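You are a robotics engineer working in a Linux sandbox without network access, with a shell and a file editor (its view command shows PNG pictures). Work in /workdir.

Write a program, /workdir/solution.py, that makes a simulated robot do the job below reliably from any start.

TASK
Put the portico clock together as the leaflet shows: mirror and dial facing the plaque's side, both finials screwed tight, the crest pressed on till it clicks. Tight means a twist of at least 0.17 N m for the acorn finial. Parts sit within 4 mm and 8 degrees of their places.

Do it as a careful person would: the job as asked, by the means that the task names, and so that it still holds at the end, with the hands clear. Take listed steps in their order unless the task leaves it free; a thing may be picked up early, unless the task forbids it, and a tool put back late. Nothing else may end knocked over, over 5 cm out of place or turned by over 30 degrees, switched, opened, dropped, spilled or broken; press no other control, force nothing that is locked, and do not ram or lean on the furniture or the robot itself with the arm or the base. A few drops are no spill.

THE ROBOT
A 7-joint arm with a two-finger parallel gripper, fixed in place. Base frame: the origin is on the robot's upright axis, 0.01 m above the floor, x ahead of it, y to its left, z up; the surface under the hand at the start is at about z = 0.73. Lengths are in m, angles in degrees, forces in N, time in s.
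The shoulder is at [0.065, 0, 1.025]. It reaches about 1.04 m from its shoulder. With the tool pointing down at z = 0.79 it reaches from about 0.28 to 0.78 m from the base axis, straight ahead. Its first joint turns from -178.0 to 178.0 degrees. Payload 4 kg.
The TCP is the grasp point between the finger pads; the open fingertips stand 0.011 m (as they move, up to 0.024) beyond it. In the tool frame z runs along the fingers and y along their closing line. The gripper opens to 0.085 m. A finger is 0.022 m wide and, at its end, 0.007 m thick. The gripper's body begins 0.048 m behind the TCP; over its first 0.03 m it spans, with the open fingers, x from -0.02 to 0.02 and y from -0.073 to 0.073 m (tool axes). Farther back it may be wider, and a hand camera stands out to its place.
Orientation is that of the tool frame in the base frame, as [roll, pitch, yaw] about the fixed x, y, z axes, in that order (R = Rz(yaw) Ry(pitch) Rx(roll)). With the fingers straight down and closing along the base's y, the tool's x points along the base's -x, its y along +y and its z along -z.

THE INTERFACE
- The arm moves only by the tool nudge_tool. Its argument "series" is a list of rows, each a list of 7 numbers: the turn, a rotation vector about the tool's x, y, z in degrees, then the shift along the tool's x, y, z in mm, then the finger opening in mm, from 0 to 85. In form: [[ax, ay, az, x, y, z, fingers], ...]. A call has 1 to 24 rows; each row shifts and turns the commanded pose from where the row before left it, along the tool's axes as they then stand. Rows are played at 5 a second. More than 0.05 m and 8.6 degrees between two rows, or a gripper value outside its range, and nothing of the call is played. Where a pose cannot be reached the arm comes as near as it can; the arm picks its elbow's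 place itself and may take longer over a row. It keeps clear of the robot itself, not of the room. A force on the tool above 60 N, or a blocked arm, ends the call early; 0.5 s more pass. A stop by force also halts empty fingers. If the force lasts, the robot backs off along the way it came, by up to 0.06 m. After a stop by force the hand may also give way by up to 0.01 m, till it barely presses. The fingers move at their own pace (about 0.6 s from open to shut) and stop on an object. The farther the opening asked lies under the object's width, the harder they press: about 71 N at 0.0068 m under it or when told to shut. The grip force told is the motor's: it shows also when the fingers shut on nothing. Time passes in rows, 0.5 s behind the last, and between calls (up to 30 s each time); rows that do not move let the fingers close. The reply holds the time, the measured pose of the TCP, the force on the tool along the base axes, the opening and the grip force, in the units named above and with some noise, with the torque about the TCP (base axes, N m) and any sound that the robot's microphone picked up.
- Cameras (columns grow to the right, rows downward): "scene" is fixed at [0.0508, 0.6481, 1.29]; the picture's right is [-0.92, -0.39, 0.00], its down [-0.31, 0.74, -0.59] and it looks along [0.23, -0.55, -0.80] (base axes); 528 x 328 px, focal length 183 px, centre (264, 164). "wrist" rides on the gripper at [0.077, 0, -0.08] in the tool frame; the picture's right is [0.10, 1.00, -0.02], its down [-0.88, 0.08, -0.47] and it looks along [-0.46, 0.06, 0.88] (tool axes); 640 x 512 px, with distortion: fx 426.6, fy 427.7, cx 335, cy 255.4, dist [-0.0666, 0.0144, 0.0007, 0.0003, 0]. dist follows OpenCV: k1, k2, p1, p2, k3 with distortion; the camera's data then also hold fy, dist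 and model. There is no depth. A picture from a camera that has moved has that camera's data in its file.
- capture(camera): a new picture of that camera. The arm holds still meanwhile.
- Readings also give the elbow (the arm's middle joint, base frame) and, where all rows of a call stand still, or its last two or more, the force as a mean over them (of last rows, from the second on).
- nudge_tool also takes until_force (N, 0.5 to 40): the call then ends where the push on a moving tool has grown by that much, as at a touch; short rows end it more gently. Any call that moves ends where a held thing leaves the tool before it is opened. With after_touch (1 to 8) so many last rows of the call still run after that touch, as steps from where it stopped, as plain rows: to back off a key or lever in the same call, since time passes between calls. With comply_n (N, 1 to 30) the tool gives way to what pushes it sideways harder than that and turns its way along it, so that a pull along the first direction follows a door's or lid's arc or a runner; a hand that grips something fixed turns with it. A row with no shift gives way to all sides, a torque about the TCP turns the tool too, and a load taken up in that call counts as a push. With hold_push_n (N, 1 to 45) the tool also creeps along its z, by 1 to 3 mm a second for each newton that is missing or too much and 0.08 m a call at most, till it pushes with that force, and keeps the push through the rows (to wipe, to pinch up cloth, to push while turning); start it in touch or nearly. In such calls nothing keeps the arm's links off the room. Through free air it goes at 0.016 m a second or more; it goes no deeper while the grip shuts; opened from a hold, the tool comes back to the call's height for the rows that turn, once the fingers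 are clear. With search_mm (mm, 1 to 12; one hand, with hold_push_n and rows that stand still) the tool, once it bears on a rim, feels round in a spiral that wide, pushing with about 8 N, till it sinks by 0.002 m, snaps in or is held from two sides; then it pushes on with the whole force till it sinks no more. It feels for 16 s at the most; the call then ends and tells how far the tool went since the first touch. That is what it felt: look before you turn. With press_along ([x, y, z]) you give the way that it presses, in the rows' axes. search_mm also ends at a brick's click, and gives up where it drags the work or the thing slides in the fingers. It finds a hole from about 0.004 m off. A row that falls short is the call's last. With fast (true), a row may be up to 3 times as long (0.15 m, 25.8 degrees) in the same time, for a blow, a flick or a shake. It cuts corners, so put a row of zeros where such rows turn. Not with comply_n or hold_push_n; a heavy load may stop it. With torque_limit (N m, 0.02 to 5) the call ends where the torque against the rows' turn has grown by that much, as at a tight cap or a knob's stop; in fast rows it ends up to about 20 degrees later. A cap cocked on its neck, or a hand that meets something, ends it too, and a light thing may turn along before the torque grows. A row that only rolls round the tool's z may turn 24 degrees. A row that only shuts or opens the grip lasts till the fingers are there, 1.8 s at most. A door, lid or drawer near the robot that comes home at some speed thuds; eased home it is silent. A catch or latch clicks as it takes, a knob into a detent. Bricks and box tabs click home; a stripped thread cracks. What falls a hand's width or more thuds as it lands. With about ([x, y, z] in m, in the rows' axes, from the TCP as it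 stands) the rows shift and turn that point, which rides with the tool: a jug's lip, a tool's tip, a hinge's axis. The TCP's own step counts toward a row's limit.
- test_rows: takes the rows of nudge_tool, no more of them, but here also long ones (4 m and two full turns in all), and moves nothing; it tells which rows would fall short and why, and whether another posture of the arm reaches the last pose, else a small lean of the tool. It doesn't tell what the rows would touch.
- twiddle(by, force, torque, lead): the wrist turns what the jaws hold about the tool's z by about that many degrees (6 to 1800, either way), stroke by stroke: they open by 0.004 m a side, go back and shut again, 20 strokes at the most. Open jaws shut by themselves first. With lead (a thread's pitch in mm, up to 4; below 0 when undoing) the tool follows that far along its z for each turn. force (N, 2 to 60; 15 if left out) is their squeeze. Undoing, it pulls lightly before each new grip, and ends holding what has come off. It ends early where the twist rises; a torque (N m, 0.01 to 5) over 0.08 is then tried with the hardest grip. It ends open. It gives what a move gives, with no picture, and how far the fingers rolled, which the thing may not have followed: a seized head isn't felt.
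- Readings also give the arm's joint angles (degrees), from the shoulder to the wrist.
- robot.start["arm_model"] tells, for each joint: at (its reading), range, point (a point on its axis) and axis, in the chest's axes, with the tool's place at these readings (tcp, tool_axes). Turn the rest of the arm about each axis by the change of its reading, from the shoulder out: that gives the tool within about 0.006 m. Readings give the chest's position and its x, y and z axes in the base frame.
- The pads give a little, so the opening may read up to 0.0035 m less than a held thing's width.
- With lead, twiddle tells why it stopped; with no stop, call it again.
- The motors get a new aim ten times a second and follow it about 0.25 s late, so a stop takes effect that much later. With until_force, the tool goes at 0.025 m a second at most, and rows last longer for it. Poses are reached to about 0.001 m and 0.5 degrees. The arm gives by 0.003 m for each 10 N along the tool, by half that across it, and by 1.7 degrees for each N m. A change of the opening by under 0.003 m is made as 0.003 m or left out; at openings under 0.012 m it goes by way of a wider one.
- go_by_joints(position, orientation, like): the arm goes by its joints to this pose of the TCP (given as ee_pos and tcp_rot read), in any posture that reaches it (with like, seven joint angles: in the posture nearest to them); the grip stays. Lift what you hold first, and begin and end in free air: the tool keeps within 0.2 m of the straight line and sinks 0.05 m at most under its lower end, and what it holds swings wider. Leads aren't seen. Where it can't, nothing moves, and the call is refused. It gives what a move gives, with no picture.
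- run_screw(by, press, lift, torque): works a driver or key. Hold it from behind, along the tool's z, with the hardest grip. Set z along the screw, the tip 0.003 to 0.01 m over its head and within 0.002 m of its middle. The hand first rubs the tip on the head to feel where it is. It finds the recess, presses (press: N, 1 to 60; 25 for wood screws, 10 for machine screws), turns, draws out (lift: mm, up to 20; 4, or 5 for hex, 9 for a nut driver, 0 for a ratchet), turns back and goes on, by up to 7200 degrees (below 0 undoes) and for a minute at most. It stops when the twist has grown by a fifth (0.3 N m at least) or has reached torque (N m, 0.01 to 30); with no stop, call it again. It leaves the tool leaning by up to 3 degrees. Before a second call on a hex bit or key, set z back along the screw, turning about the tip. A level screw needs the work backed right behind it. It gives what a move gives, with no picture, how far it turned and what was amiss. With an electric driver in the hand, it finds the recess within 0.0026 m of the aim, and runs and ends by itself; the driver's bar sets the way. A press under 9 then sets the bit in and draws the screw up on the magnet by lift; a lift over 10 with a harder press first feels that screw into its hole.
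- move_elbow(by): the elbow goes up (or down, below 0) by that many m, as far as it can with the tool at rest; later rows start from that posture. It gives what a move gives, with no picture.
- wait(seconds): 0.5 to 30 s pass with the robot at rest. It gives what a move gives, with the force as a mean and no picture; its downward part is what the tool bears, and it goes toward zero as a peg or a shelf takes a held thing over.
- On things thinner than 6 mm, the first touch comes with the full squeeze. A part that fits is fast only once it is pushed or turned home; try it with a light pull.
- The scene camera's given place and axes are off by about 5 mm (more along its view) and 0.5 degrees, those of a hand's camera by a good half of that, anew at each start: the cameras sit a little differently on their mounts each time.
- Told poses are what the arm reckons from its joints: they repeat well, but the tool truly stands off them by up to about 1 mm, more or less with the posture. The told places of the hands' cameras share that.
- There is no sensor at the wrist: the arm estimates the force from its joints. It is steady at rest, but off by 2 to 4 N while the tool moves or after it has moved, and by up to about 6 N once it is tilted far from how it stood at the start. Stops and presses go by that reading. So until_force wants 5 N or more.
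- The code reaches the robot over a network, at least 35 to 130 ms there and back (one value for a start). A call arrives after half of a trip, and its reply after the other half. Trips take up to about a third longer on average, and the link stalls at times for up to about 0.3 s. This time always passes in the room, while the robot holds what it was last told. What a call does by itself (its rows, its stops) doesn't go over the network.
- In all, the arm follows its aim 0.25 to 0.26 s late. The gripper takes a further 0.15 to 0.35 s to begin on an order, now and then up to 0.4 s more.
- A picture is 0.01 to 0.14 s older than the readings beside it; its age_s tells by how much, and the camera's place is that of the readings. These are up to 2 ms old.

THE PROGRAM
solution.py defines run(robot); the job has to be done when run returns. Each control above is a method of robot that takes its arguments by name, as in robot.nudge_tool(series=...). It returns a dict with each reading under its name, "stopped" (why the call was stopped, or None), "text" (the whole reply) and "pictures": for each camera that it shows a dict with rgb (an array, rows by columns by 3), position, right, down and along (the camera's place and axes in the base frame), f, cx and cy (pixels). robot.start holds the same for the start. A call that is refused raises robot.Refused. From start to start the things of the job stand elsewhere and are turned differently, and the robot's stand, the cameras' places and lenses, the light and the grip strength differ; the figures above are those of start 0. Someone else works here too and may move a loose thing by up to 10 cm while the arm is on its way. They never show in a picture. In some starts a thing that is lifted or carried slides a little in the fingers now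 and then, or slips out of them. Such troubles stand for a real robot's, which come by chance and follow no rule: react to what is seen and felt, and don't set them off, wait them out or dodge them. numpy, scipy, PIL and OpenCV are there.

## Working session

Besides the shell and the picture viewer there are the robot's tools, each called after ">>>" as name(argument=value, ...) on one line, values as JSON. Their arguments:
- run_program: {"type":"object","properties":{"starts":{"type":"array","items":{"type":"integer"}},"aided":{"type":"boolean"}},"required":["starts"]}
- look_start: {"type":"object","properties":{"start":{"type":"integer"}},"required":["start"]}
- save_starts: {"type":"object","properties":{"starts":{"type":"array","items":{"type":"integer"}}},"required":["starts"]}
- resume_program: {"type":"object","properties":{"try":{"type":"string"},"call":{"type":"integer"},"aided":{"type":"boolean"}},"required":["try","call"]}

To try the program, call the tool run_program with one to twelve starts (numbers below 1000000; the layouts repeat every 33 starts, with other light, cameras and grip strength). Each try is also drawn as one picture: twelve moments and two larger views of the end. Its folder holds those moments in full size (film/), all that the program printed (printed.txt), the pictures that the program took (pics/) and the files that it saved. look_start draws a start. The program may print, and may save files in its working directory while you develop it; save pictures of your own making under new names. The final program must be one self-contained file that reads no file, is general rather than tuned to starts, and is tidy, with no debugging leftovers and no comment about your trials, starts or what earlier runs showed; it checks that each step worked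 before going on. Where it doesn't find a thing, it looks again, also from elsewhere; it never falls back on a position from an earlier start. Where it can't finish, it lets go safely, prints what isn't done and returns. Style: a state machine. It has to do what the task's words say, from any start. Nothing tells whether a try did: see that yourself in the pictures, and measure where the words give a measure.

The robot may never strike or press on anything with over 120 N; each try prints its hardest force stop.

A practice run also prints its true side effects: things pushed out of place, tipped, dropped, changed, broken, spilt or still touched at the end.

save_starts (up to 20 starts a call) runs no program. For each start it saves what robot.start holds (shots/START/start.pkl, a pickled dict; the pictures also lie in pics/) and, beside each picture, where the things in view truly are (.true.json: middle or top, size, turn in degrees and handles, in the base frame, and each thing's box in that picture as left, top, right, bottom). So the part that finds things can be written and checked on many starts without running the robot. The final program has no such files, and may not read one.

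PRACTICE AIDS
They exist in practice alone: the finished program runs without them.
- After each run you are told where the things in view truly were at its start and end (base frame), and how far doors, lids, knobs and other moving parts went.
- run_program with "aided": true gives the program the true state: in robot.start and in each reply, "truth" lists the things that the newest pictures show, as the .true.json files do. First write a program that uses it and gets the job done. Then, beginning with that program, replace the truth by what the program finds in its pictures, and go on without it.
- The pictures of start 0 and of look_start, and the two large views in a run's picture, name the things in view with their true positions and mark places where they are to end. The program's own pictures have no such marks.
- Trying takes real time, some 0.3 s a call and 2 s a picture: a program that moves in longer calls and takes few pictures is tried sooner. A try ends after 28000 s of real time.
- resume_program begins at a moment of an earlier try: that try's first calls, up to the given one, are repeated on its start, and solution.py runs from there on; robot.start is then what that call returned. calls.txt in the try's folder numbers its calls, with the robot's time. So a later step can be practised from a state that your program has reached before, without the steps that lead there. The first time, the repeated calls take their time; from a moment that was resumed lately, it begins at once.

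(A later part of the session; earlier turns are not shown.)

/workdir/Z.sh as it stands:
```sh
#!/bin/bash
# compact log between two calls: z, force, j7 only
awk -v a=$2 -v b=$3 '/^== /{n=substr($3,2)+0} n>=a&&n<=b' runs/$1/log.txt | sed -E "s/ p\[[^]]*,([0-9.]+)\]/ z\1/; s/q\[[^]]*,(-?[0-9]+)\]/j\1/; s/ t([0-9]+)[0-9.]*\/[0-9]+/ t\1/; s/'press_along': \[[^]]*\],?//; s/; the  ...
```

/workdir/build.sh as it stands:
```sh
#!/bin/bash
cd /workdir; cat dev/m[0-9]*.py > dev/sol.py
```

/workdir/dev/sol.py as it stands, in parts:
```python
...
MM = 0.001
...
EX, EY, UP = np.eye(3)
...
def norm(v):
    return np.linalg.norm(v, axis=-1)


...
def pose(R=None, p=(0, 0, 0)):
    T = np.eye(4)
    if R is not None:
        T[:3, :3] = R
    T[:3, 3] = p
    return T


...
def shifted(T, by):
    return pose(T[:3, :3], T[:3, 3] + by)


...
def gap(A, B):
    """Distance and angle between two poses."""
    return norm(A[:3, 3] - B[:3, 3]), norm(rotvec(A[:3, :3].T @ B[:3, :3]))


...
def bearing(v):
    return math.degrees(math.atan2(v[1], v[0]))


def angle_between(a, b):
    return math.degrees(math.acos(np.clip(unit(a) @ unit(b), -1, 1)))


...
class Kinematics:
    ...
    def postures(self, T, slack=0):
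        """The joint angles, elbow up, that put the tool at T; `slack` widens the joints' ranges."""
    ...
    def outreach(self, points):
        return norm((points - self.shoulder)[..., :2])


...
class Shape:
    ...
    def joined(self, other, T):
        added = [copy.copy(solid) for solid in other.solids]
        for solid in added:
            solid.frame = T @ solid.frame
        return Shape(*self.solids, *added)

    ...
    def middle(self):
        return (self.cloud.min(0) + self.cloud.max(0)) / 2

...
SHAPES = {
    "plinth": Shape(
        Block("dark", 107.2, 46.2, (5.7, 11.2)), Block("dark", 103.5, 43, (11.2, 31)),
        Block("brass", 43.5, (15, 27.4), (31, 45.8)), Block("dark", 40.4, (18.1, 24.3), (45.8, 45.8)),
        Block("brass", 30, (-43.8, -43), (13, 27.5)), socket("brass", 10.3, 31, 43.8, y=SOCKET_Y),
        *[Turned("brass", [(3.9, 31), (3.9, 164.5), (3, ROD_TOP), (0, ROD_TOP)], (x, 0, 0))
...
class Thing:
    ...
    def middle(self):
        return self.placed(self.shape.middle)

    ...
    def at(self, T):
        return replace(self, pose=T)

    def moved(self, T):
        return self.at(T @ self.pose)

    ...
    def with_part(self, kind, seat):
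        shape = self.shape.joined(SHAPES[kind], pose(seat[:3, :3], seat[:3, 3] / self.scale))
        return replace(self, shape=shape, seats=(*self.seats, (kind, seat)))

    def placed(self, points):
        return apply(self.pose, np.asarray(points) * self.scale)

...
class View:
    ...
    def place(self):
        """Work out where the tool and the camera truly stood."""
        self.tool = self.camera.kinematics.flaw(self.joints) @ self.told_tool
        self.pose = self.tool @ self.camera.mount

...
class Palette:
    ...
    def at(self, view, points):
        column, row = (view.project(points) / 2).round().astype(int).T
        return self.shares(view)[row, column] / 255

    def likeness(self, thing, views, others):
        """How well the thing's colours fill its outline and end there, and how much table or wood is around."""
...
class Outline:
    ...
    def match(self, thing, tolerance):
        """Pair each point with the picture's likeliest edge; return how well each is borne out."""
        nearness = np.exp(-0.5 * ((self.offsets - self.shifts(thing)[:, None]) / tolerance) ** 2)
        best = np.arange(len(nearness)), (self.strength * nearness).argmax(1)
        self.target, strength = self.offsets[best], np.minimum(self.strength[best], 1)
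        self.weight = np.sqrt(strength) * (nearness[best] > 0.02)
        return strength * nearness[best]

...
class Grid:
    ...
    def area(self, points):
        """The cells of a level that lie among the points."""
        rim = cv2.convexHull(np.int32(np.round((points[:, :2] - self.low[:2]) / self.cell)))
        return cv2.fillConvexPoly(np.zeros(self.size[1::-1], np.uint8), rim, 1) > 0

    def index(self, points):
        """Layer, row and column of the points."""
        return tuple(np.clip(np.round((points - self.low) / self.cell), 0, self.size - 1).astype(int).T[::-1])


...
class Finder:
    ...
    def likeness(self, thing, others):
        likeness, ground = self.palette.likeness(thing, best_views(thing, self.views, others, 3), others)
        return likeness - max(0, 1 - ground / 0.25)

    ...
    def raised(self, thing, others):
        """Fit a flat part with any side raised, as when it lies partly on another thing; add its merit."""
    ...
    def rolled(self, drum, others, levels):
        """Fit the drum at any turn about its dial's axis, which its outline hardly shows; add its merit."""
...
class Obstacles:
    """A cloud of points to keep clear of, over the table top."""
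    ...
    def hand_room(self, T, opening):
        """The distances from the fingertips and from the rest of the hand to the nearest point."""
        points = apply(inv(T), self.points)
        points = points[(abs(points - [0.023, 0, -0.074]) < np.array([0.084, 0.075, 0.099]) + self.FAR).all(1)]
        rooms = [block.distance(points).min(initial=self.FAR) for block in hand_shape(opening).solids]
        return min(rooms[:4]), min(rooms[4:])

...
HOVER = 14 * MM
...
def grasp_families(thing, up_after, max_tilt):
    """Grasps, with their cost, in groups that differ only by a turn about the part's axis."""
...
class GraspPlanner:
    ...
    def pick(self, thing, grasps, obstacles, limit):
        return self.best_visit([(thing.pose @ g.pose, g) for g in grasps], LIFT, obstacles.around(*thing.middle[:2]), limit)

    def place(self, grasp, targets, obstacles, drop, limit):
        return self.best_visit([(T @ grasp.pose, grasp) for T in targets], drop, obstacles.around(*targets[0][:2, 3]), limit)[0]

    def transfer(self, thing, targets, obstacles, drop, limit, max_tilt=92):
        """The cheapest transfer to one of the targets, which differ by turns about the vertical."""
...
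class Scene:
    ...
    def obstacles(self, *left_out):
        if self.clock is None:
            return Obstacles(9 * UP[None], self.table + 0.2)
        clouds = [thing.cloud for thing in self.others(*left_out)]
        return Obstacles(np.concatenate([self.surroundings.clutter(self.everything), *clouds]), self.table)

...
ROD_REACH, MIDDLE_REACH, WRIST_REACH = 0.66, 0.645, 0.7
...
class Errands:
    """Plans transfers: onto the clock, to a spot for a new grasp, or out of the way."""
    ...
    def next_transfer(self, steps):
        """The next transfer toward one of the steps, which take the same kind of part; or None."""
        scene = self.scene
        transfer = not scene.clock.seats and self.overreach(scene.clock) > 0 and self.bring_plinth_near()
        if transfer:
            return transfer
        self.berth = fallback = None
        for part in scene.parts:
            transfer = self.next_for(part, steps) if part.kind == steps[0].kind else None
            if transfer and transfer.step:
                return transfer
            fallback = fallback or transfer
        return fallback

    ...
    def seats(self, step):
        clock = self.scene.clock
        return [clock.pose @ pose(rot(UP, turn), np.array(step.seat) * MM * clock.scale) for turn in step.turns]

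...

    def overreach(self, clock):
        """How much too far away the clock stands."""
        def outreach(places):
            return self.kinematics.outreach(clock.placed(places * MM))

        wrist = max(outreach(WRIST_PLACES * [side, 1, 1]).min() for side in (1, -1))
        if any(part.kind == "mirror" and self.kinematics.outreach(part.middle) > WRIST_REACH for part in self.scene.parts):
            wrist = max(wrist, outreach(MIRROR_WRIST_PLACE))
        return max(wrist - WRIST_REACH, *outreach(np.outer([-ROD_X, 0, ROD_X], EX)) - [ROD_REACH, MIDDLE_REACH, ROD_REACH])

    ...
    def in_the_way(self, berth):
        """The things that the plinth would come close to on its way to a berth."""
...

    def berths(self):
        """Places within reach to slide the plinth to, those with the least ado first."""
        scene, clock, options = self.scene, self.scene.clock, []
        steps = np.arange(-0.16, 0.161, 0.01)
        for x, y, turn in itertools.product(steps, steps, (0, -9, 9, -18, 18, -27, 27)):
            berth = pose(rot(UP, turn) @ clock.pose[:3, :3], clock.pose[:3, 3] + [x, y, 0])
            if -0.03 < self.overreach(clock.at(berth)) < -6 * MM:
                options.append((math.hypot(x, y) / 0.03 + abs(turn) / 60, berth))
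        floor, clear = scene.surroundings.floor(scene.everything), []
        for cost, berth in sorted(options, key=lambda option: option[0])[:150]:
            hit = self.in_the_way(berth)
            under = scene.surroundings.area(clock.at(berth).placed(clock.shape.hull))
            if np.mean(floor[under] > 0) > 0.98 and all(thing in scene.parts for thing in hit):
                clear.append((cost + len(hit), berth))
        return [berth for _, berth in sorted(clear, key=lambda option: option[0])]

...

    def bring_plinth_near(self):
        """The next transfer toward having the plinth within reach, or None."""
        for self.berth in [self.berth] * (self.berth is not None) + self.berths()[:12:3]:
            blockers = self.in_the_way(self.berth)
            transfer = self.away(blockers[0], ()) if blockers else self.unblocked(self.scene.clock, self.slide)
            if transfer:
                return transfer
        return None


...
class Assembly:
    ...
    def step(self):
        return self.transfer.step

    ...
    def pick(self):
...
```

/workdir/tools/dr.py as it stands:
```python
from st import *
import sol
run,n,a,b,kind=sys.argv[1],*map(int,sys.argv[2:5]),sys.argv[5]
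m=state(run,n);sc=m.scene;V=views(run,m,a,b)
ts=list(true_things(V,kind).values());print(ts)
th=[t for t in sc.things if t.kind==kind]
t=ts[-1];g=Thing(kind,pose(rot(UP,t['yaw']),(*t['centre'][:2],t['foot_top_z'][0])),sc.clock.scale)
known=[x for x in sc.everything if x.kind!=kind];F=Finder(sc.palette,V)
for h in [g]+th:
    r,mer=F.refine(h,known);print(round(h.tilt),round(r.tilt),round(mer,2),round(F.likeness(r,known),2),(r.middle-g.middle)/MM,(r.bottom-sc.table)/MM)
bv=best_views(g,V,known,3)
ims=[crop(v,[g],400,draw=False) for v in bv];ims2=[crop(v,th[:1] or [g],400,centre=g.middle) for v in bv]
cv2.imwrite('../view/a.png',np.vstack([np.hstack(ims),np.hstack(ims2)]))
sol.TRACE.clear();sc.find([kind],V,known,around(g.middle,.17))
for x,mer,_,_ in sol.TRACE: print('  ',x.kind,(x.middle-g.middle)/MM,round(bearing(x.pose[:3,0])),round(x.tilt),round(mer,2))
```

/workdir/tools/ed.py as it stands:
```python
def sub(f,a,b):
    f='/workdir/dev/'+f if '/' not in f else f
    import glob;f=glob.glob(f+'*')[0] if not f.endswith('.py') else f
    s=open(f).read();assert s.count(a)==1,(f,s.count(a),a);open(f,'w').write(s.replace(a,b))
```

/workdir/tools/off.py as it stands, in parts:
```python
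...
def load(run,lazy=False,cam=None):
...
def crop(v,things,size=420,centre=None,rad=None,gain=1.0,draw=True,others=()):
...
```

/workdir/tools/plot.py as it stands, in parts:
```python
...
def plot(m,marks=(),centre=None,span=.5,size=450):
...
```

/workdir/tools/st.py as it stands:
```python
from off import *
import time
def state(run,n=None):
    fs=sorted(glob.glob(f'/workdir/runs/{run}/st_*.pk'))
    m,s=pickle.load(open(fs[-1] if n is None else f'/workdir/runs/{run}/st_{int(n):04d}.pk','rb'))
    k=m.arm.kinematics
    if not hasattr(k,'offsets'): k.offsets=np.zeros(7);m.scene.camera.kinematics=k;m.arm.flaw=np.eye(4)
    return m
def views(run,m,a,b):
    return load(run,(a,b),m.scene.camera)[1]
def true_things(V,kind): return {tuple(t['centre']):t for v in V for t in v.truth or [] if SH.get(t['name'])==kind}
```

```bash
cd /workdir && cat > tools/e1.py <<'E'
from ed import sub
sub('m36','''        thing, support = max(fits, key=lambda fitted: fitted[1])
        return thing, (support + self.likeness(thing, others) - 0.08) / 2
''','''        fitted, support = max(fits, key=lambda fitted: fitted[1] - norm(fitted[0].middle - thing.middle) / 0.3)
        return fitted, (support + self.likeness(fitted, others) - 0.08) / 2 * (fitted.bottom > table - 4 * MM)
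''')
sub('m36','def raised(self, thing, others):','def raised(self, thing, others, table):')
sub('m36','''        if kind in ("mirror", "bridge") and merit < 0.5:
            found += [self.raised(thing, known) for''','''        levels = [level for level, _ in supports]
        if kind in ("mirror", "bridge") and merit < 0.5:
            found += [self.raised(thing, known, min(levels)) for''')
sub('m36','self.rolled(best, known, [level for level, _ in supports])','self.rolled(best, known, levels)')
sub('m64','''        The hand can tip a part by little more than a right angle there: the part drops the rest of the way."""
        short = np.clip(angle_between(up, thing.up) - 90, 0, 12)
''','''        The hand can tip a part by little more than a right angle there: the part drops the rest of the way.
        The mirror would topple, and is stood leaning a little toward the hand instead."""
        tipping = angle_between(up, thing.up)
        short = -1 * (tipping > 45) if thing.kind == "mirror" else np.clip(tipping - 90, 0, 12)
''')
E
cd tools && python3 e1.py; ../build.sh; python3 dr.py 026_start164 218 219 232 mirror | sed -n 4,6p; cat chain.py; cat > t1.py <<'E'
from st import *
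for run,n in [('026_start164',119),('026_start164',203),('021_start140',None)]:
    if n is None: n=[int(l.split('@')[1].split()[0]) for l,k in itertools.pairwise(open(f'../runs/{run}/log.txt')) if k.startswith("PLAN mirror ('mirror', False")][1]
    m=state(run,n);sc=m.scene;er=m.errands;th=[p for p in sc.parts if p.kind=='mirror'][0];step=m.todo[0]
    print(n,th.middle,th.tilt,er.kinematics.outreach(th.middle),er.overreach(sc.clock))
    for limit in (3.5,12):
        t=er.planner.transfer(th,er.seats(step),sc.obstacles(th),step.depth*th.scale+HOVER,limit,92)
        print('  ',limit,t and np.array((t.cost,t.grasp.width,t.grasp.pose[2,3],angle_between(t.pick.pose[:3,2],-UP),angle_between(t.place.pose[:3,2],-UP),t.pick.cost,t.place.cost)))
E
python3 t1.py
```

```text
   mirror [ -0.33  -1.49 -38.84] 86 85 0.49
   mirror [ -0.33  -1.56 -38.75] 86 85 0.48
   mirror [-162.12   98.47  -49.52] 80 104 0.3
"""simulate the errand planner on surveyed scenes"""
from st import *
def sim(r,n=None):
    fs=sorted(glob.glob(f'/workdir/runs/{r}/st_*.pk'));m=state(r,n) if n else pickle.load(open(fs[1],'rb'))[0]
    sc=m.scene;E=Errands(sc);todo=list(m.todo);o=[];T=time.time()
    for i in range(45):
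        if not todo: break
        t0=time.time()
        if E.overreach(sc.clock)>0 and len(todo)==13: tr=E.bring_plinth_near();k='plinth'
        else:
            E.berth=None;k=todo[0].kind;steps=[s for s in todo if s.kind==k]
            c=[t for t in sc.parts if t.kind==k]
            tr=next(filter(None,(E.next_for(t,steps) for t in c)),None)
        if not tr:
            o.append(f'FAIL-{k}{"" if k=="plinth" or c else "(unseen)"}[{time.time()-t0:.0f}s]')
            if k=='plinth': break
            s=todo.pop(0);sc.clock=replace(sc.clock,shape=sc.clock.shape.joined(SHAPES[k],pose(None,np.array(s.seat)*MM)));c and sc.things.remove(c[0]);continue
        th=tr.thing;dt=time.time()-t0
        d=f'{angle_between(tr.pick.pose[:3,2],-UP):.0f}/{angle_between(tr.place.pose[:3,2],-UP):.0f}'+(f'c{tr.pick.cost:.0f}/{tr.place.cost:.0f}' if max(tr.pick.cost,tr.place.cost)>2.5 else '')+(f'[{dt:.0f}s]' if dt>5 else '')+(f'w{tr.grasp.width*1e3:.0f}' if len(HOLDS[th.kind])>1 else '')
        if th is sc.clock: o.append(f'SLIDE{gap(th.pose,tr.target)[0]*100:.0f}cm{gap(th.pose,tr.target)[1]:.0f}:{d}');sc.clock=th.at(tr.target);continue
        sc.things.remove(th)
        if tr.step:
            todo.remove(tr.step);S=inv(sc.clock.pose)@tr.target;sc.clock=replace(sc.clock,shape=sc.clock.shape.joined(SHAPES[k],pose(S[:3,:3],S[:3,3]/th.scale)))
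            if d!='0/0':o.append(k[:3]+d)
        else: sc.things.insert(0,th.at(tr.target));o.append(f'({th.kind[:3]}>{th.at(tr.target).tilt:.0f}:{d})')
    print(r[-3:],*o,f'{time.time()-T:.0f}s',flush=True)
for r in sys.argv[1:]: sim(*r.split(':'))
119 [0.32 0.73 0.8 ] 0.0 0.770262108167212 0.039254738818919166
   3.5 None
   12 None
203 [0.32 0.57 0.74] 89.99999999999999 0.6313965585497571 -0.007506213635460113
   3.5 None
   12 None
146 [0.34 0.78 0.8 ] 0.0 0.8269196963749244 -0.00312726099311611
   3.5 None
   12 None
```

```bash
cd /workdir/tools && cat > t1.py <<'E'
from st import *
for run,n in [('026_start164',203),('021_start140',146)]:
    m=state(run,n);sc=m.scene;er=m.errands;th=[p for p in sc.parts if p.kind=='mirror'][0];step=m.todo[0];ob=sc.obstacles(th);k=er.kinematics;S=er.seats(step)[0];out=[]
    for cost,gs in grasp_families(th,(0,0,1),92):
        g=gs[0]
        if g.width<.02: continue
        pk,_=er.planner.pick(th,gs,ob,12);lean=round(math.degrees(math.atan2(g.pose[1,2],-g.pose[2,2])))
        if not pk or lean%10: continue
        G=S@g.pose;qs=k.postures(G,15)
        out.append((lean,int(g.pose[0,1]>0),round(g.pose[2,3]/MM),round(pk.cost,1),[round(min(min(o.hand_room(shifted(G,z*UP),WIDE)) for z in (0,.015,.03))/MM) for o in (ob,Obstacles(sc.clock.cloud,0))],qs and qs[0].round()[3:].astype(int).tolist()))
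    for o in sorted(out)[::2][:22]: print(*o)
    print()
E
python3 t1.py
```

```text
-90 0 81 0.5 [29, 29] []
-90 0 101 0.5 [29, 29] []
-90 1 93 0.5 [29, 29] []
-80 0 82 0.6 [29, 29] []
-80 0 101 0.6 [29, 29] []
-80 1 94 0.6 [29, 29] []
-70 0 83 0.8 [29, 29] []
-70 0 102 0.8 [29, 29] []
-70 1 94 0.8 [29, 29] []
-60 0 83 1.0 [28, 28] []
-60 0 103 1.5 [28, 28] []
-60 1 95 1.1 [28, 28] []
-50 1 84 1.2 [28, 28] []
-40 1 84 2.3 [28, 28] []

-70 0 81 1.1 [20, 20] []
-70 0 100 1.1 [20, 20] []
-70 1 92 1.5 [20, 20] []
-60 0 81 1.2 [20, 20] []
-60 0 100 1.2 [20, 20] []
-60 1 93 1.2 [20, 20] []
-50 0 82 1.0 [19, 19] []
-50 0 101 1.0 [19, 19] []
-50 1 93 1.0 [19, 19] []
-40 0 83 0.5 [18, 18] []
-40 0 102 0.5 [18, 18] []
-40 1 94 0.5 [18, 18] []
-30 0 83 0.4 [16, 16] []
-30 0 102 0.4 [16, 16] []
-30 1 94 0.7 [16, 16] []
```

```bash
cd /workdir && cat > tools/e1.py <<'E'
from ed import sub
sub('m64','''# A far mirror is reached only with a leaning hand, which then has its wrist here, behind the slot.
MIRROR_WRIST_PLACE = np.array([0, 105, 0])
''','')
sub('m64','''        if any(part.kind == "mirror" and self.kinematics.outreach(part.middle) > WRIST_REACH for part in self.scene.parts):
            wrist = max(wrist, outreach(MIRROR_WRIST_PLACE))
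''','''        for mirror in [part for part in self.scene.parts if part.kind == "mirror"]:
            lean = self.kinematics.outreach(mirror.middle) - WRIST_REACH
            if lean > 0:  # the hand leans out to take it, and so has its wrist behind the slot
                wrist = max(wrist, outreach((36 + lean / MM) * EY))
''')
E
cd tools && python3 e1.py; ../build.sh; sed -i "s/m=state(r,n) if n else pickle.load(open(fs\[1\],'rb'))\[0\]/m=state(r,n or fs[1][-7:-3])/" chain.py; (python3 chain.py 026_start164 021_start140 025_start155 025_start160 & python3 chain.py 026_start153 026_start154 026_start157 026_start161 026_start163; wait)
```

```text
164 (bri>0:0/0w24) SLIDE9cm9:5/5[8s] mir15/15w78 bas40/40[16s] bas40/40[17s] col25/25 (cre>83:2/2) (cap>180:30/30c3/0) (cap>90:50/40) cap45/45 bri0/0w24 (fin>12:32/58w23) fin12/0w23 (fin>12:37/53w23) fin12/0w23 dru25/25w34 cre43/40 53s
140 FAIL-plinth[1s] 1s
153 SLIDE4cm9:5/5[9s] mir0/0w6 bas40/40[20s] bas40/40[16s] bri0/0w24 (fin>12:37/53w23) fin12/0w23 (fin>102:2/2w23) (fin>12:37/53w23) fin12/0w23 dru0/0w34 cre38/45 55s
155 mir30/30w6 bas40/40[19s] bas40/40c0/3[17s] bri0/0w23 (fin>102:23/23w22) (fin>12:37/53w22) fin12/0w22 (fin>102:2/2w22) (fin>12:47/43w22) fin12/0w22 dru20/20w17 cre43/40 51s
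154 SLIDE1cm18:5/5[9s] mir0/0w6 bas40/40c0/3[16s] bas40/40[18s] bri13/0w24 (fin>12:37/53w23) fin12/0w23 (fin>12:32/58w23) fin12/0w23 dru15/15w18 (cre>83:2/2) cre43/40 51s
157 mir5/5w6 bas40/40[20s] bas40/40[15s] cap10/10 bri0/0w23 (fin>12:37/53w22) fin12/0w22 (fin>12:37/53w22) fin12/0w22 (dru>90:5/5w17) dru45/45w70 cre43/40 44s
160 mir15/15w74 bas40/40[19s] bas40/40[19s] col10/10 bri0/0w23 (fin>12:32/58w22) fin12/0w22 (fin>102:2/2w22) (fin>12:47/43w22) fin12/0w22 dru5/5w33 (cre>83:23/23) cre43/40 50s
161 mir0/0w6 bas50/50[19s] bas40/40[18s] bri7/0w23 (fin>12:37/53w22) fin12/0w22 (fin>12:37/53w22) fin12/0w22 dru10/10w33 cre38/45 46s
163 mir0/0w6 bas40/40[21s] bas40/40[20s] cap15/15 bri1/0w24 (fin>12:42/48w23) fin12/0w23 (fin>12:27/63w23) fin12/0w23 dru0/0w34 (cre>83:3/3c3/0) cre53/30 51s
```

```bash
cd /workdir/tools && grep -h "PLAN mirror" ../runs/025_start160/log.txt | tail -1; cat > t1.py <<'E'
from st import *
fs=sorted(glob.glob('../runs/021_start140/st_*.pk'));m=state('021_start140',fs[1][-7:-3]);sc=m.scene;E=Errands(sc)
print(sc.clock.middle,bearing(sc.clock.pose[:3,0]),E.overreach(sc.clock),sc.clock.scale)
B=E.berths();print(len(B))
for b in B[:12:3]: print(b[:2,3],bearing(b[:3,0]),[t.kind for t in E.in_the_way(b)])
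print([(t.kind,t.middle[:2].round(2).tolist()) for t in sc.things if norm(t.middle-sc.clock.middle)<.27])
E
python3 t1.py; head -12 plot.py
```

```text
PLAN mirror ('mirror', True, 0, 74, [5.8, 20.0, 20.0, 0.2, 0.7])
[0.45 0.51 0.81] -110.7387419090518 0.0533426592619326 0.9418726160385831
0
[('bridge', [0.33, 0.37]), ('mirror holder', [0.37, 0.76]), ('column', [0.57, 0.38]), ('urn', [0.2, 0.54]), ('capital', [0.59, 0.46]), ('capital', [0.35, 0.52]), ('base', [0.51, 0.27]), ('base', [0.24, 0.65]), ('finial', [0.21, 0.46])]
from st import *
def plot(m,marks=(),centre=None,span=.5,size=450):
    sc=m.scene;c=(centre if centre is not None else sc.clock.middle)[:2];im=np.full((size,size,3),255,np.uint8)
    def px(p): return np.int32(((np.atleast_2d(p)[:,:2]-c)/span*[1,-1]+.5)*size)
    def dots(p,col,r=1):
        for q in px(p): cv2.circle(im,tuple(map(int,q)),r,col,-1)
    S=sc.surroundings;dots(S.centres((S.floor(sc.everything)>0)[None]),(225,235,225),int(size/span*.006))
    cl=S.clutter(sc.everything)
    for lo,col in((0,(200,170,255)),(.03,(120,80,255)),(.1,(0,0,160))): dots(cl[cl[:,2]>sc.table+lo],col,2)
    for t in sc.everything: dots(t.cloud,(60,120,160) if t.kind in HOLDERS else (90,90,90),0)
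    for t,col in zip(marks,[(255,0,0),(0,160,0),(0,160,255)]): dots(t,col,0)
    for t in sc.things: cv2.putText(im,t.kind[:3],tuple(map(int,px(t.middle)[0]+[8,-8])),0,.4,(0,0,0))
```

```bash
cd /workdir/tools && cat > t1.py <<'E'
from plot import *
fs=sorted(glob.glob('../runs/021_start140/st_*.pk'));m=state('021_start140',fs[1][-7:-3]);sc=m.scene;E=Errands(sc);clock=sc.clock
steps = np.arange(-0.16, 0.161, 0.01);options=[]
for x, y, turn in itertools.product(steps, steps, (0, -9, 9, -18, 18, -27, 27)):
    berth = pose(rot(UP, turn) @ clock.pose[:3, :3], clock.pose[:3, 3] + [x, y, 0])
    if -0.03 < E.overreach(clock.at(berth)) < -6 * MM: options.append((math.hypot(x, y) / 0.03 + abs(turn) / 60, berth,x,y,turn))
floor=sc.surroundings.floor(sc.everything)
for c,b,x,y,t in sorted(options,key=lambda o:o[0])[:150:15]: print(round(c,1),round(x,2),round(y,2),t,[h.kind for h in E.in_the_way(b)],np.mean(floor[sc.surroundings.area(clock.at(b).placed(clock.shape.hull))]>0).round(2))
cv2.imwrite('../view/a.png',plot(m,span=.7,size=500))
sc.things=[t for t in sc.things if t.kind!='mirror'];print(len(E.berths()))
E
python3 t1.py 2>&1 | tail -12; sed -n '/^class Surroundings/,/^class Volume/p' ../dev/m36*.py
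```

```text
2.1 -0.03 -0.05 9 ['bridge'] 0.92
2.4 -0.06 -0.03 9 ['bridge', 'capital'] 0.89
2.5 -0.03 -0.06 -18 ['bridge'] 0.84
2.7 0.0 -0.08 0 ['bridge'] 0.91
2.7 -0.08 -0.02 0 ['bridge', 'capital'] 0.82
2.8 -0.07 -0.03 -18 ['bridge', 'capital'] 0.83
3.0 0.0 -0.08 18 ['bridge'] 0.96
3.0 -0.07 -0.05 -9 ['bridge', 'capital'] 0.74
3.1 -0.04 -0.07 27 ['bridge', 'capital'] 0.9
3.2 -0.08 -0.02 27 ['bridge', 'capital'] 0.92
16
class Surroundings(Grid):
    """The table top, and the space that no picture shows to be empty."""

    def __init__(self, palette, views, table):
        super().__init__((-0.5, -0.6, table), np.array([1.3, 1.3, table + 0.31]), 10 * MM)
        self.palette = palette
        patches, _ = ndimage.label(ndimage.binary_opening(self.showing("table", views), iterations=2))
        self.bare = patches == np.bincount(patches.ravel(), patches.ravel() > 0).argmax()
        self.top = self.centres(self.bare[None])
        self.extent = self.area(self.top) & ~ndimage.binary_dilation(self.showing("grass", views))
        self.tall = np.zeros((0, 3))
        self.see(views)

    def showing(self, channel, views):
        images = [self.palette.shares(view)[..., CHANNELS.index(channel)].copy() for view in views]
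        return np.max(next(self.layers(views, images)), axis=0) > 200

    def centres(self, cells):
        return self.low + np.argwhere(cells)[:, ::-1] * self.cell

    def see(self, views):
        self.bare |= self.showing("table", views) & self.extent

    def under(self, things):
        cells = np.any([self.area(thing.placed(thing.shape.hull)) for thing in things] + [0 * self.bare], axis=0)
        return ndimage.binary_dilation(cells, iterations=2)

    def on_table(self, things):
        return [thing for thing in things if thing.kind not in HOLDERS and thing.bottom < self.low[2] + 8 * MM]

    def carve(self, views, things):
        """Map whatever else stands about: no picture shows the table through it."""
        images = []
        for view in views:
            covered = ndimage.binary_dilation(view.covered_by(things)[::2, ::2], iterations=3)
            images.append(ndimage.grey_opening(np.where(covered, 255, self.palette.shares(view)[..., -1]), 3))
        solid = np.array([np.max(laid, axis=0) < 150 for laid in self.layers(views, images)])
        away = norm(self.centres(solid[:1] | True)[:, :2]).reshape(self.bare.shape)
        solid[0] = ndimage.binary_opening(solid[0] & (self.extent | (away > 0.85)) & (away < 1.15), np.ones((2, 2)))
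        solid = np.logical_and.accumulate(solid)
        self.tall = self.centres(solid & ~ndimage.binary_erosion(np.r_[solid[:1], solid])[1:]) + self.cell / 2 * UP

    def clutter(self, things):
        """Points on all that covers the table and is none of the things."""
        unknown = ~self.bare & ~self.under(things)
        flat = ndimage.binary_opening(unknown & ndimage.binary_erosion(self.extent, iterations=2), np.ones((2, 2)))
        return np.r_[self.tall[unknown[self.index(self.tall)[1:]]], self.centres(flat[None]) + BOARD * UP]

    def floor(self, things):
        """For each cell, how far the table top reaches around it, bare or under things that can move."""
        floor = ndimage.binary_closing(self.bare | (self.under(self.on_table(things)) & self.extent))
        return ndimage.distance_transform_edt(floor) * self.cell


class Volume(Grid):
```

```bash
cd /workdir && cat > tools/e1.py <<'E'
from ed import sub
sub('m64','''        for mirror in [part for part in self.scene.parts if part.kind == "mirror"]:
            lean = self.kinematics.outreach(mirror.middle) - WRIST_REACH
            if lean > 0:  # the hand leans out to take it, and so has its wrist behind the slot
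                wrist = max(wrist, outreach((36 + lean / MM) * EY))
''','''        if stretch:  # the hand leans out to take the mirror, and so has its wrist behind the slot
            wrist = max(wrist, outreach((36 + stretch / MM) * EY))
''')
sub('m64','''    def overreach(self, clock):
        """How much too far away the clock stands."""''','''    def overreach(self, clock, stretch=0):
        """How much too far away the clock stands, if the mirror is `stretch` beyond the wrist's reach."""''')
sub('m64','''        transfer = not scene.clock.seats and self.overreach(scene.clock) > 0 and self.bring_plinth_near()
        if transfer:
            return transfer
''','''        stretches = [self.kinematics.outreach(part.middle) - WRIST_REACH for part in scene.parts if part.kind == "mirror"]
        for stretch in [stretch for stretch in stretches if stretch > 0] + [0]:
            transfer = not scene.clock.seats and self.overreach(scene.clock, stretch) > 0 and self.bring_plinth_near(stretch)
            if transfer:
                return transfer
''')
sub('m64','''    def berths(self):''','''    def berths(self, stretch):''')
sub('m64','''steps, steps, (0, -9, 9, -18, 18, -27, 27)):''','''steps, steps, range(-45, 46, 9)):''')
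sub('m64','''self.overreach(clock.at(berth)) < -6 * MM:
                options.append((math.hypot(x, y) / 0.03 + abs(turn) / 60, berth))''','''self.overreach(clock.at(berth), stretch) < -6 * MM:
                options.append((math.hypot(x, y) / 0.03 + abs(turn) / 60 + (abs(turn) > 30), berth))''')
sub('m64','''key=lambda option: option[0])[:150]:
            hit = self.in_the_way(berth)
            under = scene.surroundings.area(clock.at(berth).placed(clock.shape.hull))
            if np.mean(floor[under] > 0) > 0.98 and all(thing in scene.parts for thing in hit):
                clear.append((cost + len(hit), berth))
''','''key=lambda option: option[0])[:500]:
            under = scene.surroundings.area(clock.at(berth).placed(clock.shape.hull))
            if len(clear) < 60 and np.mean(floor[under] > 0) > 0.98:
                hit = self.in_the_way(berth)
                clear += [(cost + len(hit), berth)] * all(thing in scene.parts for thing in hit)
''')
sub('m64','''    def bring_plinth_near(self):
        """The next transfer toward having the plinth within reach, or None."""
        for self.berth in [self.berth] * (self.berth is not None) + self.berths()[:12:3]:''','''    def bring_plinth_near(self, stretch):
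        """The next transfer toward having the plinth within reach, or None."""
        pending = self.berth is not None and np.greater(gap(self.berth, self.scene.clock.pose), (8 * MM, 4)).any()
        for self.berth in [self.berth] * bool(pending) + self.berths(stretch)[:12:3]:''')
E
cd tools && python3 e1.py; ../build.sh; python3 - <<'E'
s=open('chain.py').read()
a=s.index("        if E.overreach");b=s.index("        if not tr:")
s=s[:a]+"""        k=todo[0].kind;c=[t for t in sc.parts if t.kind==k];tr=E.next_transfer([s for s in todo if s.kind==k])
"""+s[b:]
s=s.replace("sc.clock=replace(sc.clock,shape=sc.clock.shape.joined(SHAPES[k],pose(S[:3,:3],S[:3,3]/th.scale)))","sc.clock=sc.clock.with_part(k,S)").replace("if not todo: break","if len(todo)<=int(os.environ.get('LEFT',0)): break")
open('chain.py','w').write(s)
E
export LEFT=11; (python3 chain.py 026_start164 021_start140 025_start155 025_start160 021_start{132,134,135,136,137,138,139,143} & python3 chain.py 026_start153 026_start154 026_start156 024_start{145,147,148,149,150,151,152} 020_start{133,141,142,144,146}; wait) 2>&1 | cut -c1-150
```

```text
153 SLIDE4cm9:5/5[9s] mir0/0w6 9s
164 (bri>0:0/0w24) SLIDE9cm9:5/5[8s] mir15/15w78 10s
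154 SLIDE1cm18:5/5[9s] mir0/0w6 9s
140 (bri>0:0/0w23) SLIDE9cm18:5/5[8s] mir25/25w75 9s
155 mir30/30w6 1s
160 mir15/15w74 1s
156 SLIDE0cm18:5/5[9s] mir0/0w6 9s
145 mir0/0w6 0s
132 SLIDE4cm27:0/0[8s] mir0/0w6 9s
134 (bri>0:7/0w23) SLIDE11cm0:5/5[6s] mir0/0w6 7s
135 urn5/5 mir0/0w6 1s
147 SLIDE0cm27:5/5[9s] mir15/15w74 10s
148 urn5/5 mir0/0w6 0s
136 urn20/60 FAIL-mirror(unseen)[0s] 1s
149 (bri>0:0/0w24) SLIDE6cm0:5/5[5s] urn30/50 mir0/0w6 7s
150 mir0/0w6 0s
137 SLIDE4cm9:5/5[8s] mir10/10w6 9s
138 SLIDE5cm18:5/5[6s] mir10/10w6 7s
139 urn5/5 mir0/0w6 1s
143 mir0/0w6 1s
151 SLIDE4cm27:0/0[9s] mir0/0w6 10s
152 mir0/0w6 1s
133 mir10/10w6 0s
141 mir10/10w6 1s
142 mir0/0w6 0s
144 mir0/0w6 0s
146 mir0/0w6 0s
```

```bash
cd /workdir; ./Z.sh 026_start157 497 570 125 | grep -v "nudge[0-9]*  t\|^load planar\|^route\|RECOVER\|LIFT\|uf: 20" | sed 's/stopped in row/stop/; s/: the force on the tool.*//' | head -90
```

```text
== INSERT @498
  #499 nudge3 {uf: 8} t1349 z0.9656 F[-0.2,-0.4,-2.2] M0.13 w70.7/83 j60 
  #500 nudge2 {uf: 8} t1350 z0.9619 F[-0.8,-0.2,-1.6] M0.26 w70.7/84 j60 
  #501 nudge11 {uf: 6} t1352 z0.9589 F[-1.1,0.9,-1.4] M0.22 w70.7/84 j59 stop 8
BLOCKED at 1.0 aside 0.4
  #502 nudge2 {push: 8,'search_mm': 4} t1357 z0.9474 F[-2.31,-0.01,3.29] M0.28 w70.7/84 j59 the tool went since the first tou
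found at [4.0,-1.8,9.8,0.9,0.0,-0.5]
  #503 nudge8 {uf: 6} t1358 z0.9473 F[-1.9,0.3,-0.9] M0.27 w70.7/84 j59 stop 5
seated at 1.9
== RELEASE @503
== CHECK @505
clock 0.6 [0.0,0.1,-0.0,0.0,0.0,0.0]
sighted [-0.0,0.0,0.1,0.0,0.0,0.0]
inspect [-0.4,-0.2,1.3,0.4,-0.1,-0.1] 0.62
   truth drum [-0.0, 0.6, -0.6] tilt 0.0 0 yaw 24.0 24.0 
== CHOOSE @512
PLAN crest ('crest', True, 83, 21, [3.4, 43.0, 40.0, 0.3, 0.6])
   truth crest [-0.4, 0.1, 1.4] tilt 83.0 83 yaw 16.8 17.0 
== CHOOSE @517
PLAN crest ('crest', True, 83, 21, [3.4, 43.0, 40.0, 0.3, 0.6])
== PICK @517
standoff [ 0.1 -0.  -0.1] 0.58
  #520 nudge9 {uf: 10} t1395 z0.7711 F[-1.8,1.2,-0.8] M0.23 w35.1/0 j-18 
  #521 nudge4 {uf: 8} t1396 z0.7653 F[-2.1,-0.8,-0.7] M0.02 w35.1/0 j-18 
grip 21.3 21.3 82.7 [0.4,-0.2,-0.4,0.2,0.1,0.1] 0.55
   truth crest [0.3, 0.5, 2.3] tilt 83.2 83 yaw 17.3 17.0 
== CARRY @524
slip -3.4 0.49 | [-0.3,-0.1,-2.8,-1.4,1.7,-0.0] 0.49 was 0.55
   truth crest [-1.3, -0.7, -3.7] tilt 0.1 0 yaw 128.8 129.0 
clock 0.63 [-0.6,-0.3,0.0,0.0,0.0,-0.1]
   truth plinth [-0.5, -0.9, 0.9] tilt 0.0 0 yaw 23.9 24.0 
== INSERT @528
  #529 nudge2 {uf: 8} t1411 z1.0342 F[-2.8,0.6,-0.1] M-0.07 w21.3/83 j-3 
  #530 nudge3 {uf: 8} t1412 z1.0296 F[-2.5,0.2,-0.2] M0.08 w21.3/83 j-4 
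  #531 nudge10 {uf: 6} t1414 z1.0202 F[-2.5,-1.3,-0.1] M0.28 w21.3/82 j-4 
entered -5.8 aside 0.6
  #532 nudge10 {uf: 6} t1417 z1.0141 F[-3.4,-2.4,2.5] M0.25 w21.3/83 j-5 
seated at -2.4
TROUBLE INSERT the crest didn't come to its seat
== CARRY @534
slip -0.0 0.5 | [-0.3,0.2,1.1,0.7,-0.8,0.0] 0.51 was 0.49
   truth crest [-1.8, -0.3, -3.1] tilt 0.1 1 yaw 128.9 129.0 
clock 0.6 [-0.1,0.2,0.0,0.0,0.0,0.0]
   truth plinth [-0.6, -0.7, 0.9] tilt 0.0 0 yaw 23.9 24.0 
== INSERT @536
  #537 nudge3 {uf: 8} t1423 z1.0337 F[-1.0,1.0,-1.1] M0.08 w21.3/82 j-3 
  #538 nudge2 {uf: 8} t1424 z1.03 F[-2.3,-0.3,-1.1] M0.12 w21.3/82 j-3 
  #539 nudge11 {uf: 6} t1427 z1.0199 F[-2.5,-0.9,-0.3] M0.1 w21.3/82 j-4 
entered -6.1 aside 0.2
  #540 nudge10 {uf: 6} t1429 z1.0141 F[-2.7,0.1,3.9] M0.04 w21.3/82 j-4 
seated at -2.4
TROUBLE INSERT the crest didn't come to its seat
== FIND_CLOCK @542
slip 0.5 0.35 | [-0.7,0.1,-0.2,-0.4,1.7,0.6] 0.48 was 0.5
slip 0.2 0.49 | [-0.4,1.0,0.9,-0.5,-0.1,-0.4] 0.52 was 0.48
slip 0.1 0.55 | [-0.1,-1.1,0.5,3.5,0.4,0.4] 0.56 was 0.49
clock 0.61 [1.0,0.3,0.0,0.0,0.0,0.3]
   truth plinth [0.2, -0.0, 0.9] tilt 0.0 0 yaw 24.2 24.0 
== CARRY @549
slip 0.7 0.46 | [-1.0,-1.3,6.8,-6.2,7.6,-0.0] 0.58 was 0.55
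   truth crest [-1.6, -0.6, 3.0] tilt 9.9 2 yaw 129.4 132.0 
clock 0.63 [-0.8,-0.3,-0.0,0.0,0.0,-0.3]
   truth plinth [-0.5, -0.7, 0.9] tilt 0.0 0 yaw 23.9 24.0 
== INSERT @552
  #553 nudge8 {uf: 8} t1461 z1.0245 F[-2.3,-0.2,-0.6] M0.1 w21.3/81 j-2 
  #554 nudge3 {uf: 8} t1462 z1.0206 F[-3.5,-0.2,-0.4] M-0.08 w21.3/81 j-1 
  #555 nudge11 {uf: 6} t1464 z1.0191 F[-2.9,-0.9,-0.3] M0.05 w21.3/81 j0 stop 9
BLOCKED at 2.7 aside 0.3
  #556 nudge2 {push: 8,'search_mm': 4} t1474 z1.0138 F[-2.95,-0.87,7.23] M0.01 w21.3/80 j0 the tool went since the first touc
found at [-2.4,1.8,1.2,-0.0,0.1,-0.3]
  #557 nudge2 {uf: 10} t1475 z1.0138 F[-3.2,-0.2,3.8] M0.12 w21.3/80 j0 
  #558 nudge13 {uf: 6} t1477 z1.0135 F[-2.5,-1.0,-0.5] M0.2 w21.3/81 j0 stop 7
seated at 6.5
TROUBLE INSERT the crest didn't come to its seat
== CARRY @560
slip 0.6 0.56 | [-0.1,-0.0,1.0,-1.0,1.2,-0.0] 0.55 was 0.58
   truth crest [-2.3, -0.9, 2.1] tilt 0.1 8 yaw 129.0 132.0 
clock 0.59 [-0.4,-0.7,-0.0,0.0,0.0,0.4]
   truth plinth [-0.5, -1.5, 0.9] tilt 0.0 0 yaw 24.3 24.0 
== INSERT @562
  #563 nudge3 {uf: 8} t1482 z1.0242 F[-2.8,-0.3,-1.9] M0.19 w21.3/80 j-1 
  #564 nudge2 {uf: 8} t1483 z1.021 F[-2.4,0.3,-1.0] M0.12 w21.3/80 j-2 
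  #565 nudge11 {uf: 6} t1485 z1.0192 F[-1.7,-0.8,1.5] M0.23 w21.3/80 j-1 stop 8
BLOCKED at 2.8 aside 0.5
  #566 nudge2 {push: 8,'search_mm': 4} t1492 z1.0094 F[-2.74,-1.16,6.29] M0.0 w21.3/80 j-2 the tool went since the first touc
found at [-6.1,3.9,3.6,0.4,0.1,-0.0]
  #567 nudge9 {uf: 6} t1493 z1.0093 F[-2.1,0.3,-0.3] M-0.03 w21.3/80 j-2 stop 6
seated at 2.3
== PRESS @567
  #568 nudge12 {push: 2,} t1496 z1.0093 F[-2.49,0.12,1.86] M-0.02 w21.3/79 j-2 
```

```bash
cd /workdir && python3 - <<'E'
import re,glob,numpy as np
n=0
for f in sorted(glob.glob('runs/02[456]*/log.txt')):
    L=open(f).read().split('\n')
    for i,l in enumerate(L):
        m=re.match(r'slip (\S+) (\S+) \| \[(.*)\] (\S+) was (\S+)',l)
        if m and L[i+1].startswith('   truth'):
            n+=1;d,s,b,w=map(float,m.group(1,2,4,5));x=np.array(eval(m[3]))
            if (b>s+.075 and np.linalg.norm(x[3:])>2.5) or abs(d)>2 or (b>s+.075 and np.linalg.norm(x[:3])>2): print(f[5:8],f[14:17],d,s,'|',round(np.linalg.norm(x[:3]),1),round(np.linalg.norm(x[3:]),1),b,'was',w,L[i+1][9:].split('yaw')[0])
print(n)
E
```

```text
024 145 5.8 0.45 | 3.1 0.0 0.55 was 0.82 mirror [1.3, -0.9, -1.2] tilt 0.2 0 
024 145 -3.7 0.47 | 3.2 0.5 0.56 was 0.47 drum [0.6, 0.6, 1.6] tilt 0.7 1 
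024 147 0.5 0.42 | 0.8 4.2 0.6 was 0.69 crest [-0.7, -1.0, 1.5] tilt 87.2 89 
024 148 4.2 0.38 | 1.5 0.1 0.63 was 0.65 mirror [0.1, -0.1, -0.0] tilt 0.1 0 
024 148 -2.5 0.61 | 3.5 0.4 0.74 was 0.77 capital [-0.9, -0.1, -0.7] tilt 0.5 1 
024 149 -5.1 0.29 | 3.7 0.4 0.78 was 0.81 mirror [-0.5, 0.2, -2.3] tilt 0.2 0 
024 150 -4.0 0.43 | 3.3 2.0 0.63 was 0.56 mirror [-0.1, -0.6, 4.1] tilt 0.2 0 
024 152 -0.4 0.6 | 4.5 1.3 0.74 was 0.6 mirror [-0.1, -0.5, 0.3] tilt 0.3 0 
024 152 -1.1 0.48 | 5.6 13.7 0.67 was 0.54 crest [0.3, 1.3, -6.0] tilt 14.0 0 
024 153 -3.1 0.38 | 2.4 0.8 0.66 was 0.71 mirror [-0.1, -0.4, 6.8] tilt 0.3 0 
024 154 0.1 0.65 | 0.3 3.8 0.73 was 0.73 base [3.7, 1.1, -0.5] tilt 86.1 90 
024 154 0.2 0.64 | 3.0 2.4 0.75 was 0.71 base [0.6, 1.8, 0.7] tilt 87.5 90 
024 154 -4.4 0.25 | 2.3 7.9 0.38 was 0.43 base [0.6, 1.8, -2.3] tilt 7.7 10 
024 154 -0.0 0.27 | 8.1 7.2 0.4 was 0.35 base [-4.7, 5.4, -4.2] tilt 7.0 1 
025 155 2.4 0.44 | 3.8 5.3 0.74 was 0.68 mirror [-0.5, 1.0, 2.8] tilt 0.3 2 
025 156 -7.5 0.35 | 1.5 0.2 0.81 was 0.74 mirror [-0.5, 0.3, 0.4] tilt 0.1 0 
025 157 -2.3 0.6 | 1.8 0.5 0.64 was 0.69 mirror [-0.5, -1.0, 2.5] tilt 0.3 0 
025 159 1.4 0.65 | 2.1 0.9 0.73 was 0.66 mirror [0.0, 0.0, -0.9] tilt 0.2 0 
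025 160 -7.6 0.26 | 8.5 12.9 0.51 was 0.7 finial [0.3, 0.4, 0.7] tilt 114.5 117 
025 160 -2.9 0.47 | 3.1 0.0 0.52 was 0.63 finial [-0.4, 0.0, -1.1] tilt 0.2 2 
025 163 -5.0 0.72 | 4.9 0.3 0.79 was 0.72 bridge [0.1, 0.0, 1.7] tilt 0.1 0 
025 163 3.2 0.3 | 2.4 17.3 0.57 was 0.69 finial [-0.4, 0.6, -0.5] tilt 29.3 29 
025 163 1.1 0.34 | 3.9 18.9 0.51 was 0.62 finial [-1.6, -1.7, -1.8] tilt 19.1 20 
025 164 -7.0 0.75 | 6.4 0.3 0.82 was 0.76 mirror [-0.6, 0.4, -0.9] tilt 0.1 0 
025 164 -3.5 0.51 | 0.8 0.3 0.71 was 0.66 mirror [-0.8, 0.3, 2.7] tilt 0.1 0 
026 153 0.7 0.54 | 2.8 0.1 0.79 was 0.77 mirror [1.5, -0.2, -0.2] tilt 0.2 0 
026 154 -6.0 0.69 | 5.7 0.5 0.73 was 0.59 mirror [0.4, -0.5, 1.7] tilt 0.3 0 
026 154 -5.0 0.34 | 3.4 11.8 0.53 was 0.59 crest [0.3, -1.7, -2.9] tilt 11.6 4 
026 156 -9.2 0.28 | 1.7 0.4 0.82 was 0.77 mirror [-0.4, 0.4, 0.4] tilt 0.3 0 
026 157 -3.4 0.49 | 2.8 2.2 0.49 was 0.55 crest [-1.3, -0.7, -3.7] tilt 0.1 0 
026 157 0.7 0.46 | 7.0 9.8 0.58 was 0.55 crest [-1.6, -0.6, 3.0] tilt 9.9 2 
026 158 -0.2 0.49 | 1.9 2.5 0.58 was 0.57 crest [1.6, -0.7, -1.8] tilt 2.4 1 
026 161 -3.8 0.54 | 4.3 0.1 0.63 was 0.77 mirror [0.2, 0.9, 5.9] tilt 0.1 0 
026 161 -4.2 0.71 | 4.1 0.7 0.71 was 0.77 capital [0.1, 1.0, 1.8] tilt 0.2 0 
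366
```

```bash
cd /workdir/tools && grep -n -A3 '"crest": Shape' ../dev/m22*.py; cat ../dev/m34*.py | sed -n 4,91p; cat > t1.py <<'E'
from st import *
ims=[]
for run,n,c in [('026_start157',523,523),('026_start157',524,528),('026_start157',549,552)]:
    m=state(run,n);v=views(run,m,c,c)[0];t=m.scene.load.seen.moved(v.tool)
    ims.append(np.vstack([crop(v,[t],400,draw=False),crop(v,[t],400)]))
cv2.imwrite('../view/a.png',np.hstack(ims))
E
python3 t1.py
```

```text
39:    "crest": Shape(Turned("pale", [(0, 0), (3.8, 0), (3.8, 10.4), (9.5, 10.4), (9.5, 13.5), (5, 13.5), (5, 16.4),
40-                                     (10, 21), (11.4, 27), (9.5, 34), (5.4, 40), (0.5, 44.3)])),
41-    "mirror holder": Shape(
42-        Block("wood", 100, 35, (0, 15)), Block("wood", (-85.6, 3.6), 8.3, (15, 35)),
def in_sight(points, view, others):
    """Which of the points the picture shows, past the fingers and the other things."""
    back = inv(view.tool)
    seen = view.camera.shows(view.project(points))
    seen &= ~view.fingers.hides(apply(back, points), apply(back, view.eye))
    for other in [*others, *view.held]:
        seen &= ~other.hides(points, view.eye)
    return seen


class Outline:
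    """A thing's edges in one view, and the picture's edges found across them."""

    def __init__(self, thing, view, others, reach):
        self.view = view
        per_pixel = norm(view.eye - thing.middle) / view.camera.focal[0]
        points, directions = thing.shape.edges(thing.local(view.eye), 4 * per_pixel)
        seen = in_sight(thing.placed(points), view, others)
        self.points, directions = points[seen], directions[seen]
        self.pixels = view.project(thing.placed(self.points))
        along = unit(view.project(thing.placed(self.points + 0.1 * MM * directions)) - self.pixels)
        self.normals = along[:, ::-1] * [1, -1]
        if seen.any():
            self.find_edges(along, reach)

    def find_edges(self, along, reach):
        steps = np.arange(-reach - 2, reach + 3.0)
        lines = self.pixels[:, None] + steps[:, None] * self.normals[:, None]
        image = np.float32(self.view.rgb)
        profile = np.mean([sample(image, lines + t * along[:, None]) for t in (-1.5, -0.5, 0.5, 1.5)], 0)
        change = norm(profile[:, 2:] - profile[:, :-2])
        before, here, after = change[:, :-2], change[:, 1:-1], change[:, 2:]
        self.offsets = steps[2:-2] + 0.5 * (before - after) / np.minimum(before - 2 * here + after, -1e-3)
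        contrast = here / (norm(profile[:, 2:-2]) + 60)
        self.strength = np.clip((contrast - 0.03) / 0.12, 0, 1.5) * ((here >= before) & (here > after))

    def shifts(self, thing):
        return ((self.view.project(thing.placed(self.points)) - self.pixels) * self.normals).sum(1)

    def match(self, thing, tolerance):
        """Pair each point with the picture's likeliest edge; return how well each is borne out."""
        nearness = np.exp(-0.5 * ((self.offsets - self.shifts(thing)[:, None]) / tolerance) ** 2)
        best = np.arange(len(nearness)), (self.strength * nearness).argmax(1)
        self.target, strength = self.offsets[best], np.minimum(self.strength[best], 1)
        self.weight = np.sqrt(strength) * (nearness[best] > 0.02)
        return strength * nearness[best]

    def misses(self, thing):
        return (self.shifts(thing) - self.target) * self.weight


def outlines(thing, views, others, reach):
    found = [Outline(thing, view, others, reach) for view in views]
    return [outline for outline in found if len(outline.points)]


def varied(thing, x, axes=np.eye(3)):
    """The thing shifted by x[:3], turned by x[3:6] about its middle and grown by x[6]."""
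    pivot = pose(axes, thing.middle)
    return replace(thing, pose=pivot @ small_motion(x) @ inv(pivot) @ thing.pose, scale=thing.scale * (1 + x[6]))


def fit(thing, views, others, spread, reach=8, axes=np.eye(3)):
    """Move the thing till its edges lie on the pictures'; also tell which share of them does."""
    found = []
    for span in (reach, reach // 2, 3) if reach > 7 else (reach, 3):
        found = outlines(thing, views, others, span)
        if not found:
            return thing, 0.0
        for tolerance in (span / 2, span / 3, span / 4):
            for outline in found:
                outline.match(thing, tolerance)

            def misses(x, start=thing):
                moved = varied(start, x, axes)
                return np.concatenate([outline.misses(moved) for outline in found])

            thing = varied(thing, solve(misses, spread, 1.5 * tolerance, rounds=2), axes)
    return thing, float(np.concatenate([outline.match(thing, 0.8) for outline in found]).mean())


def refit(thing, view, others, shift, turn=0):
    """Correct a resting thing's place by one picture, which tells nothing along the line of sight."""
    fitted, support = fit(thing, [view], others, [shift, shift, 0, 0, 0, turn, 0])
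    sight = unit(thing.middle - view.eye)
    return fitted.moved(pose(None, (thing.middle - fitted.middle) @ sight * sight)), support
```

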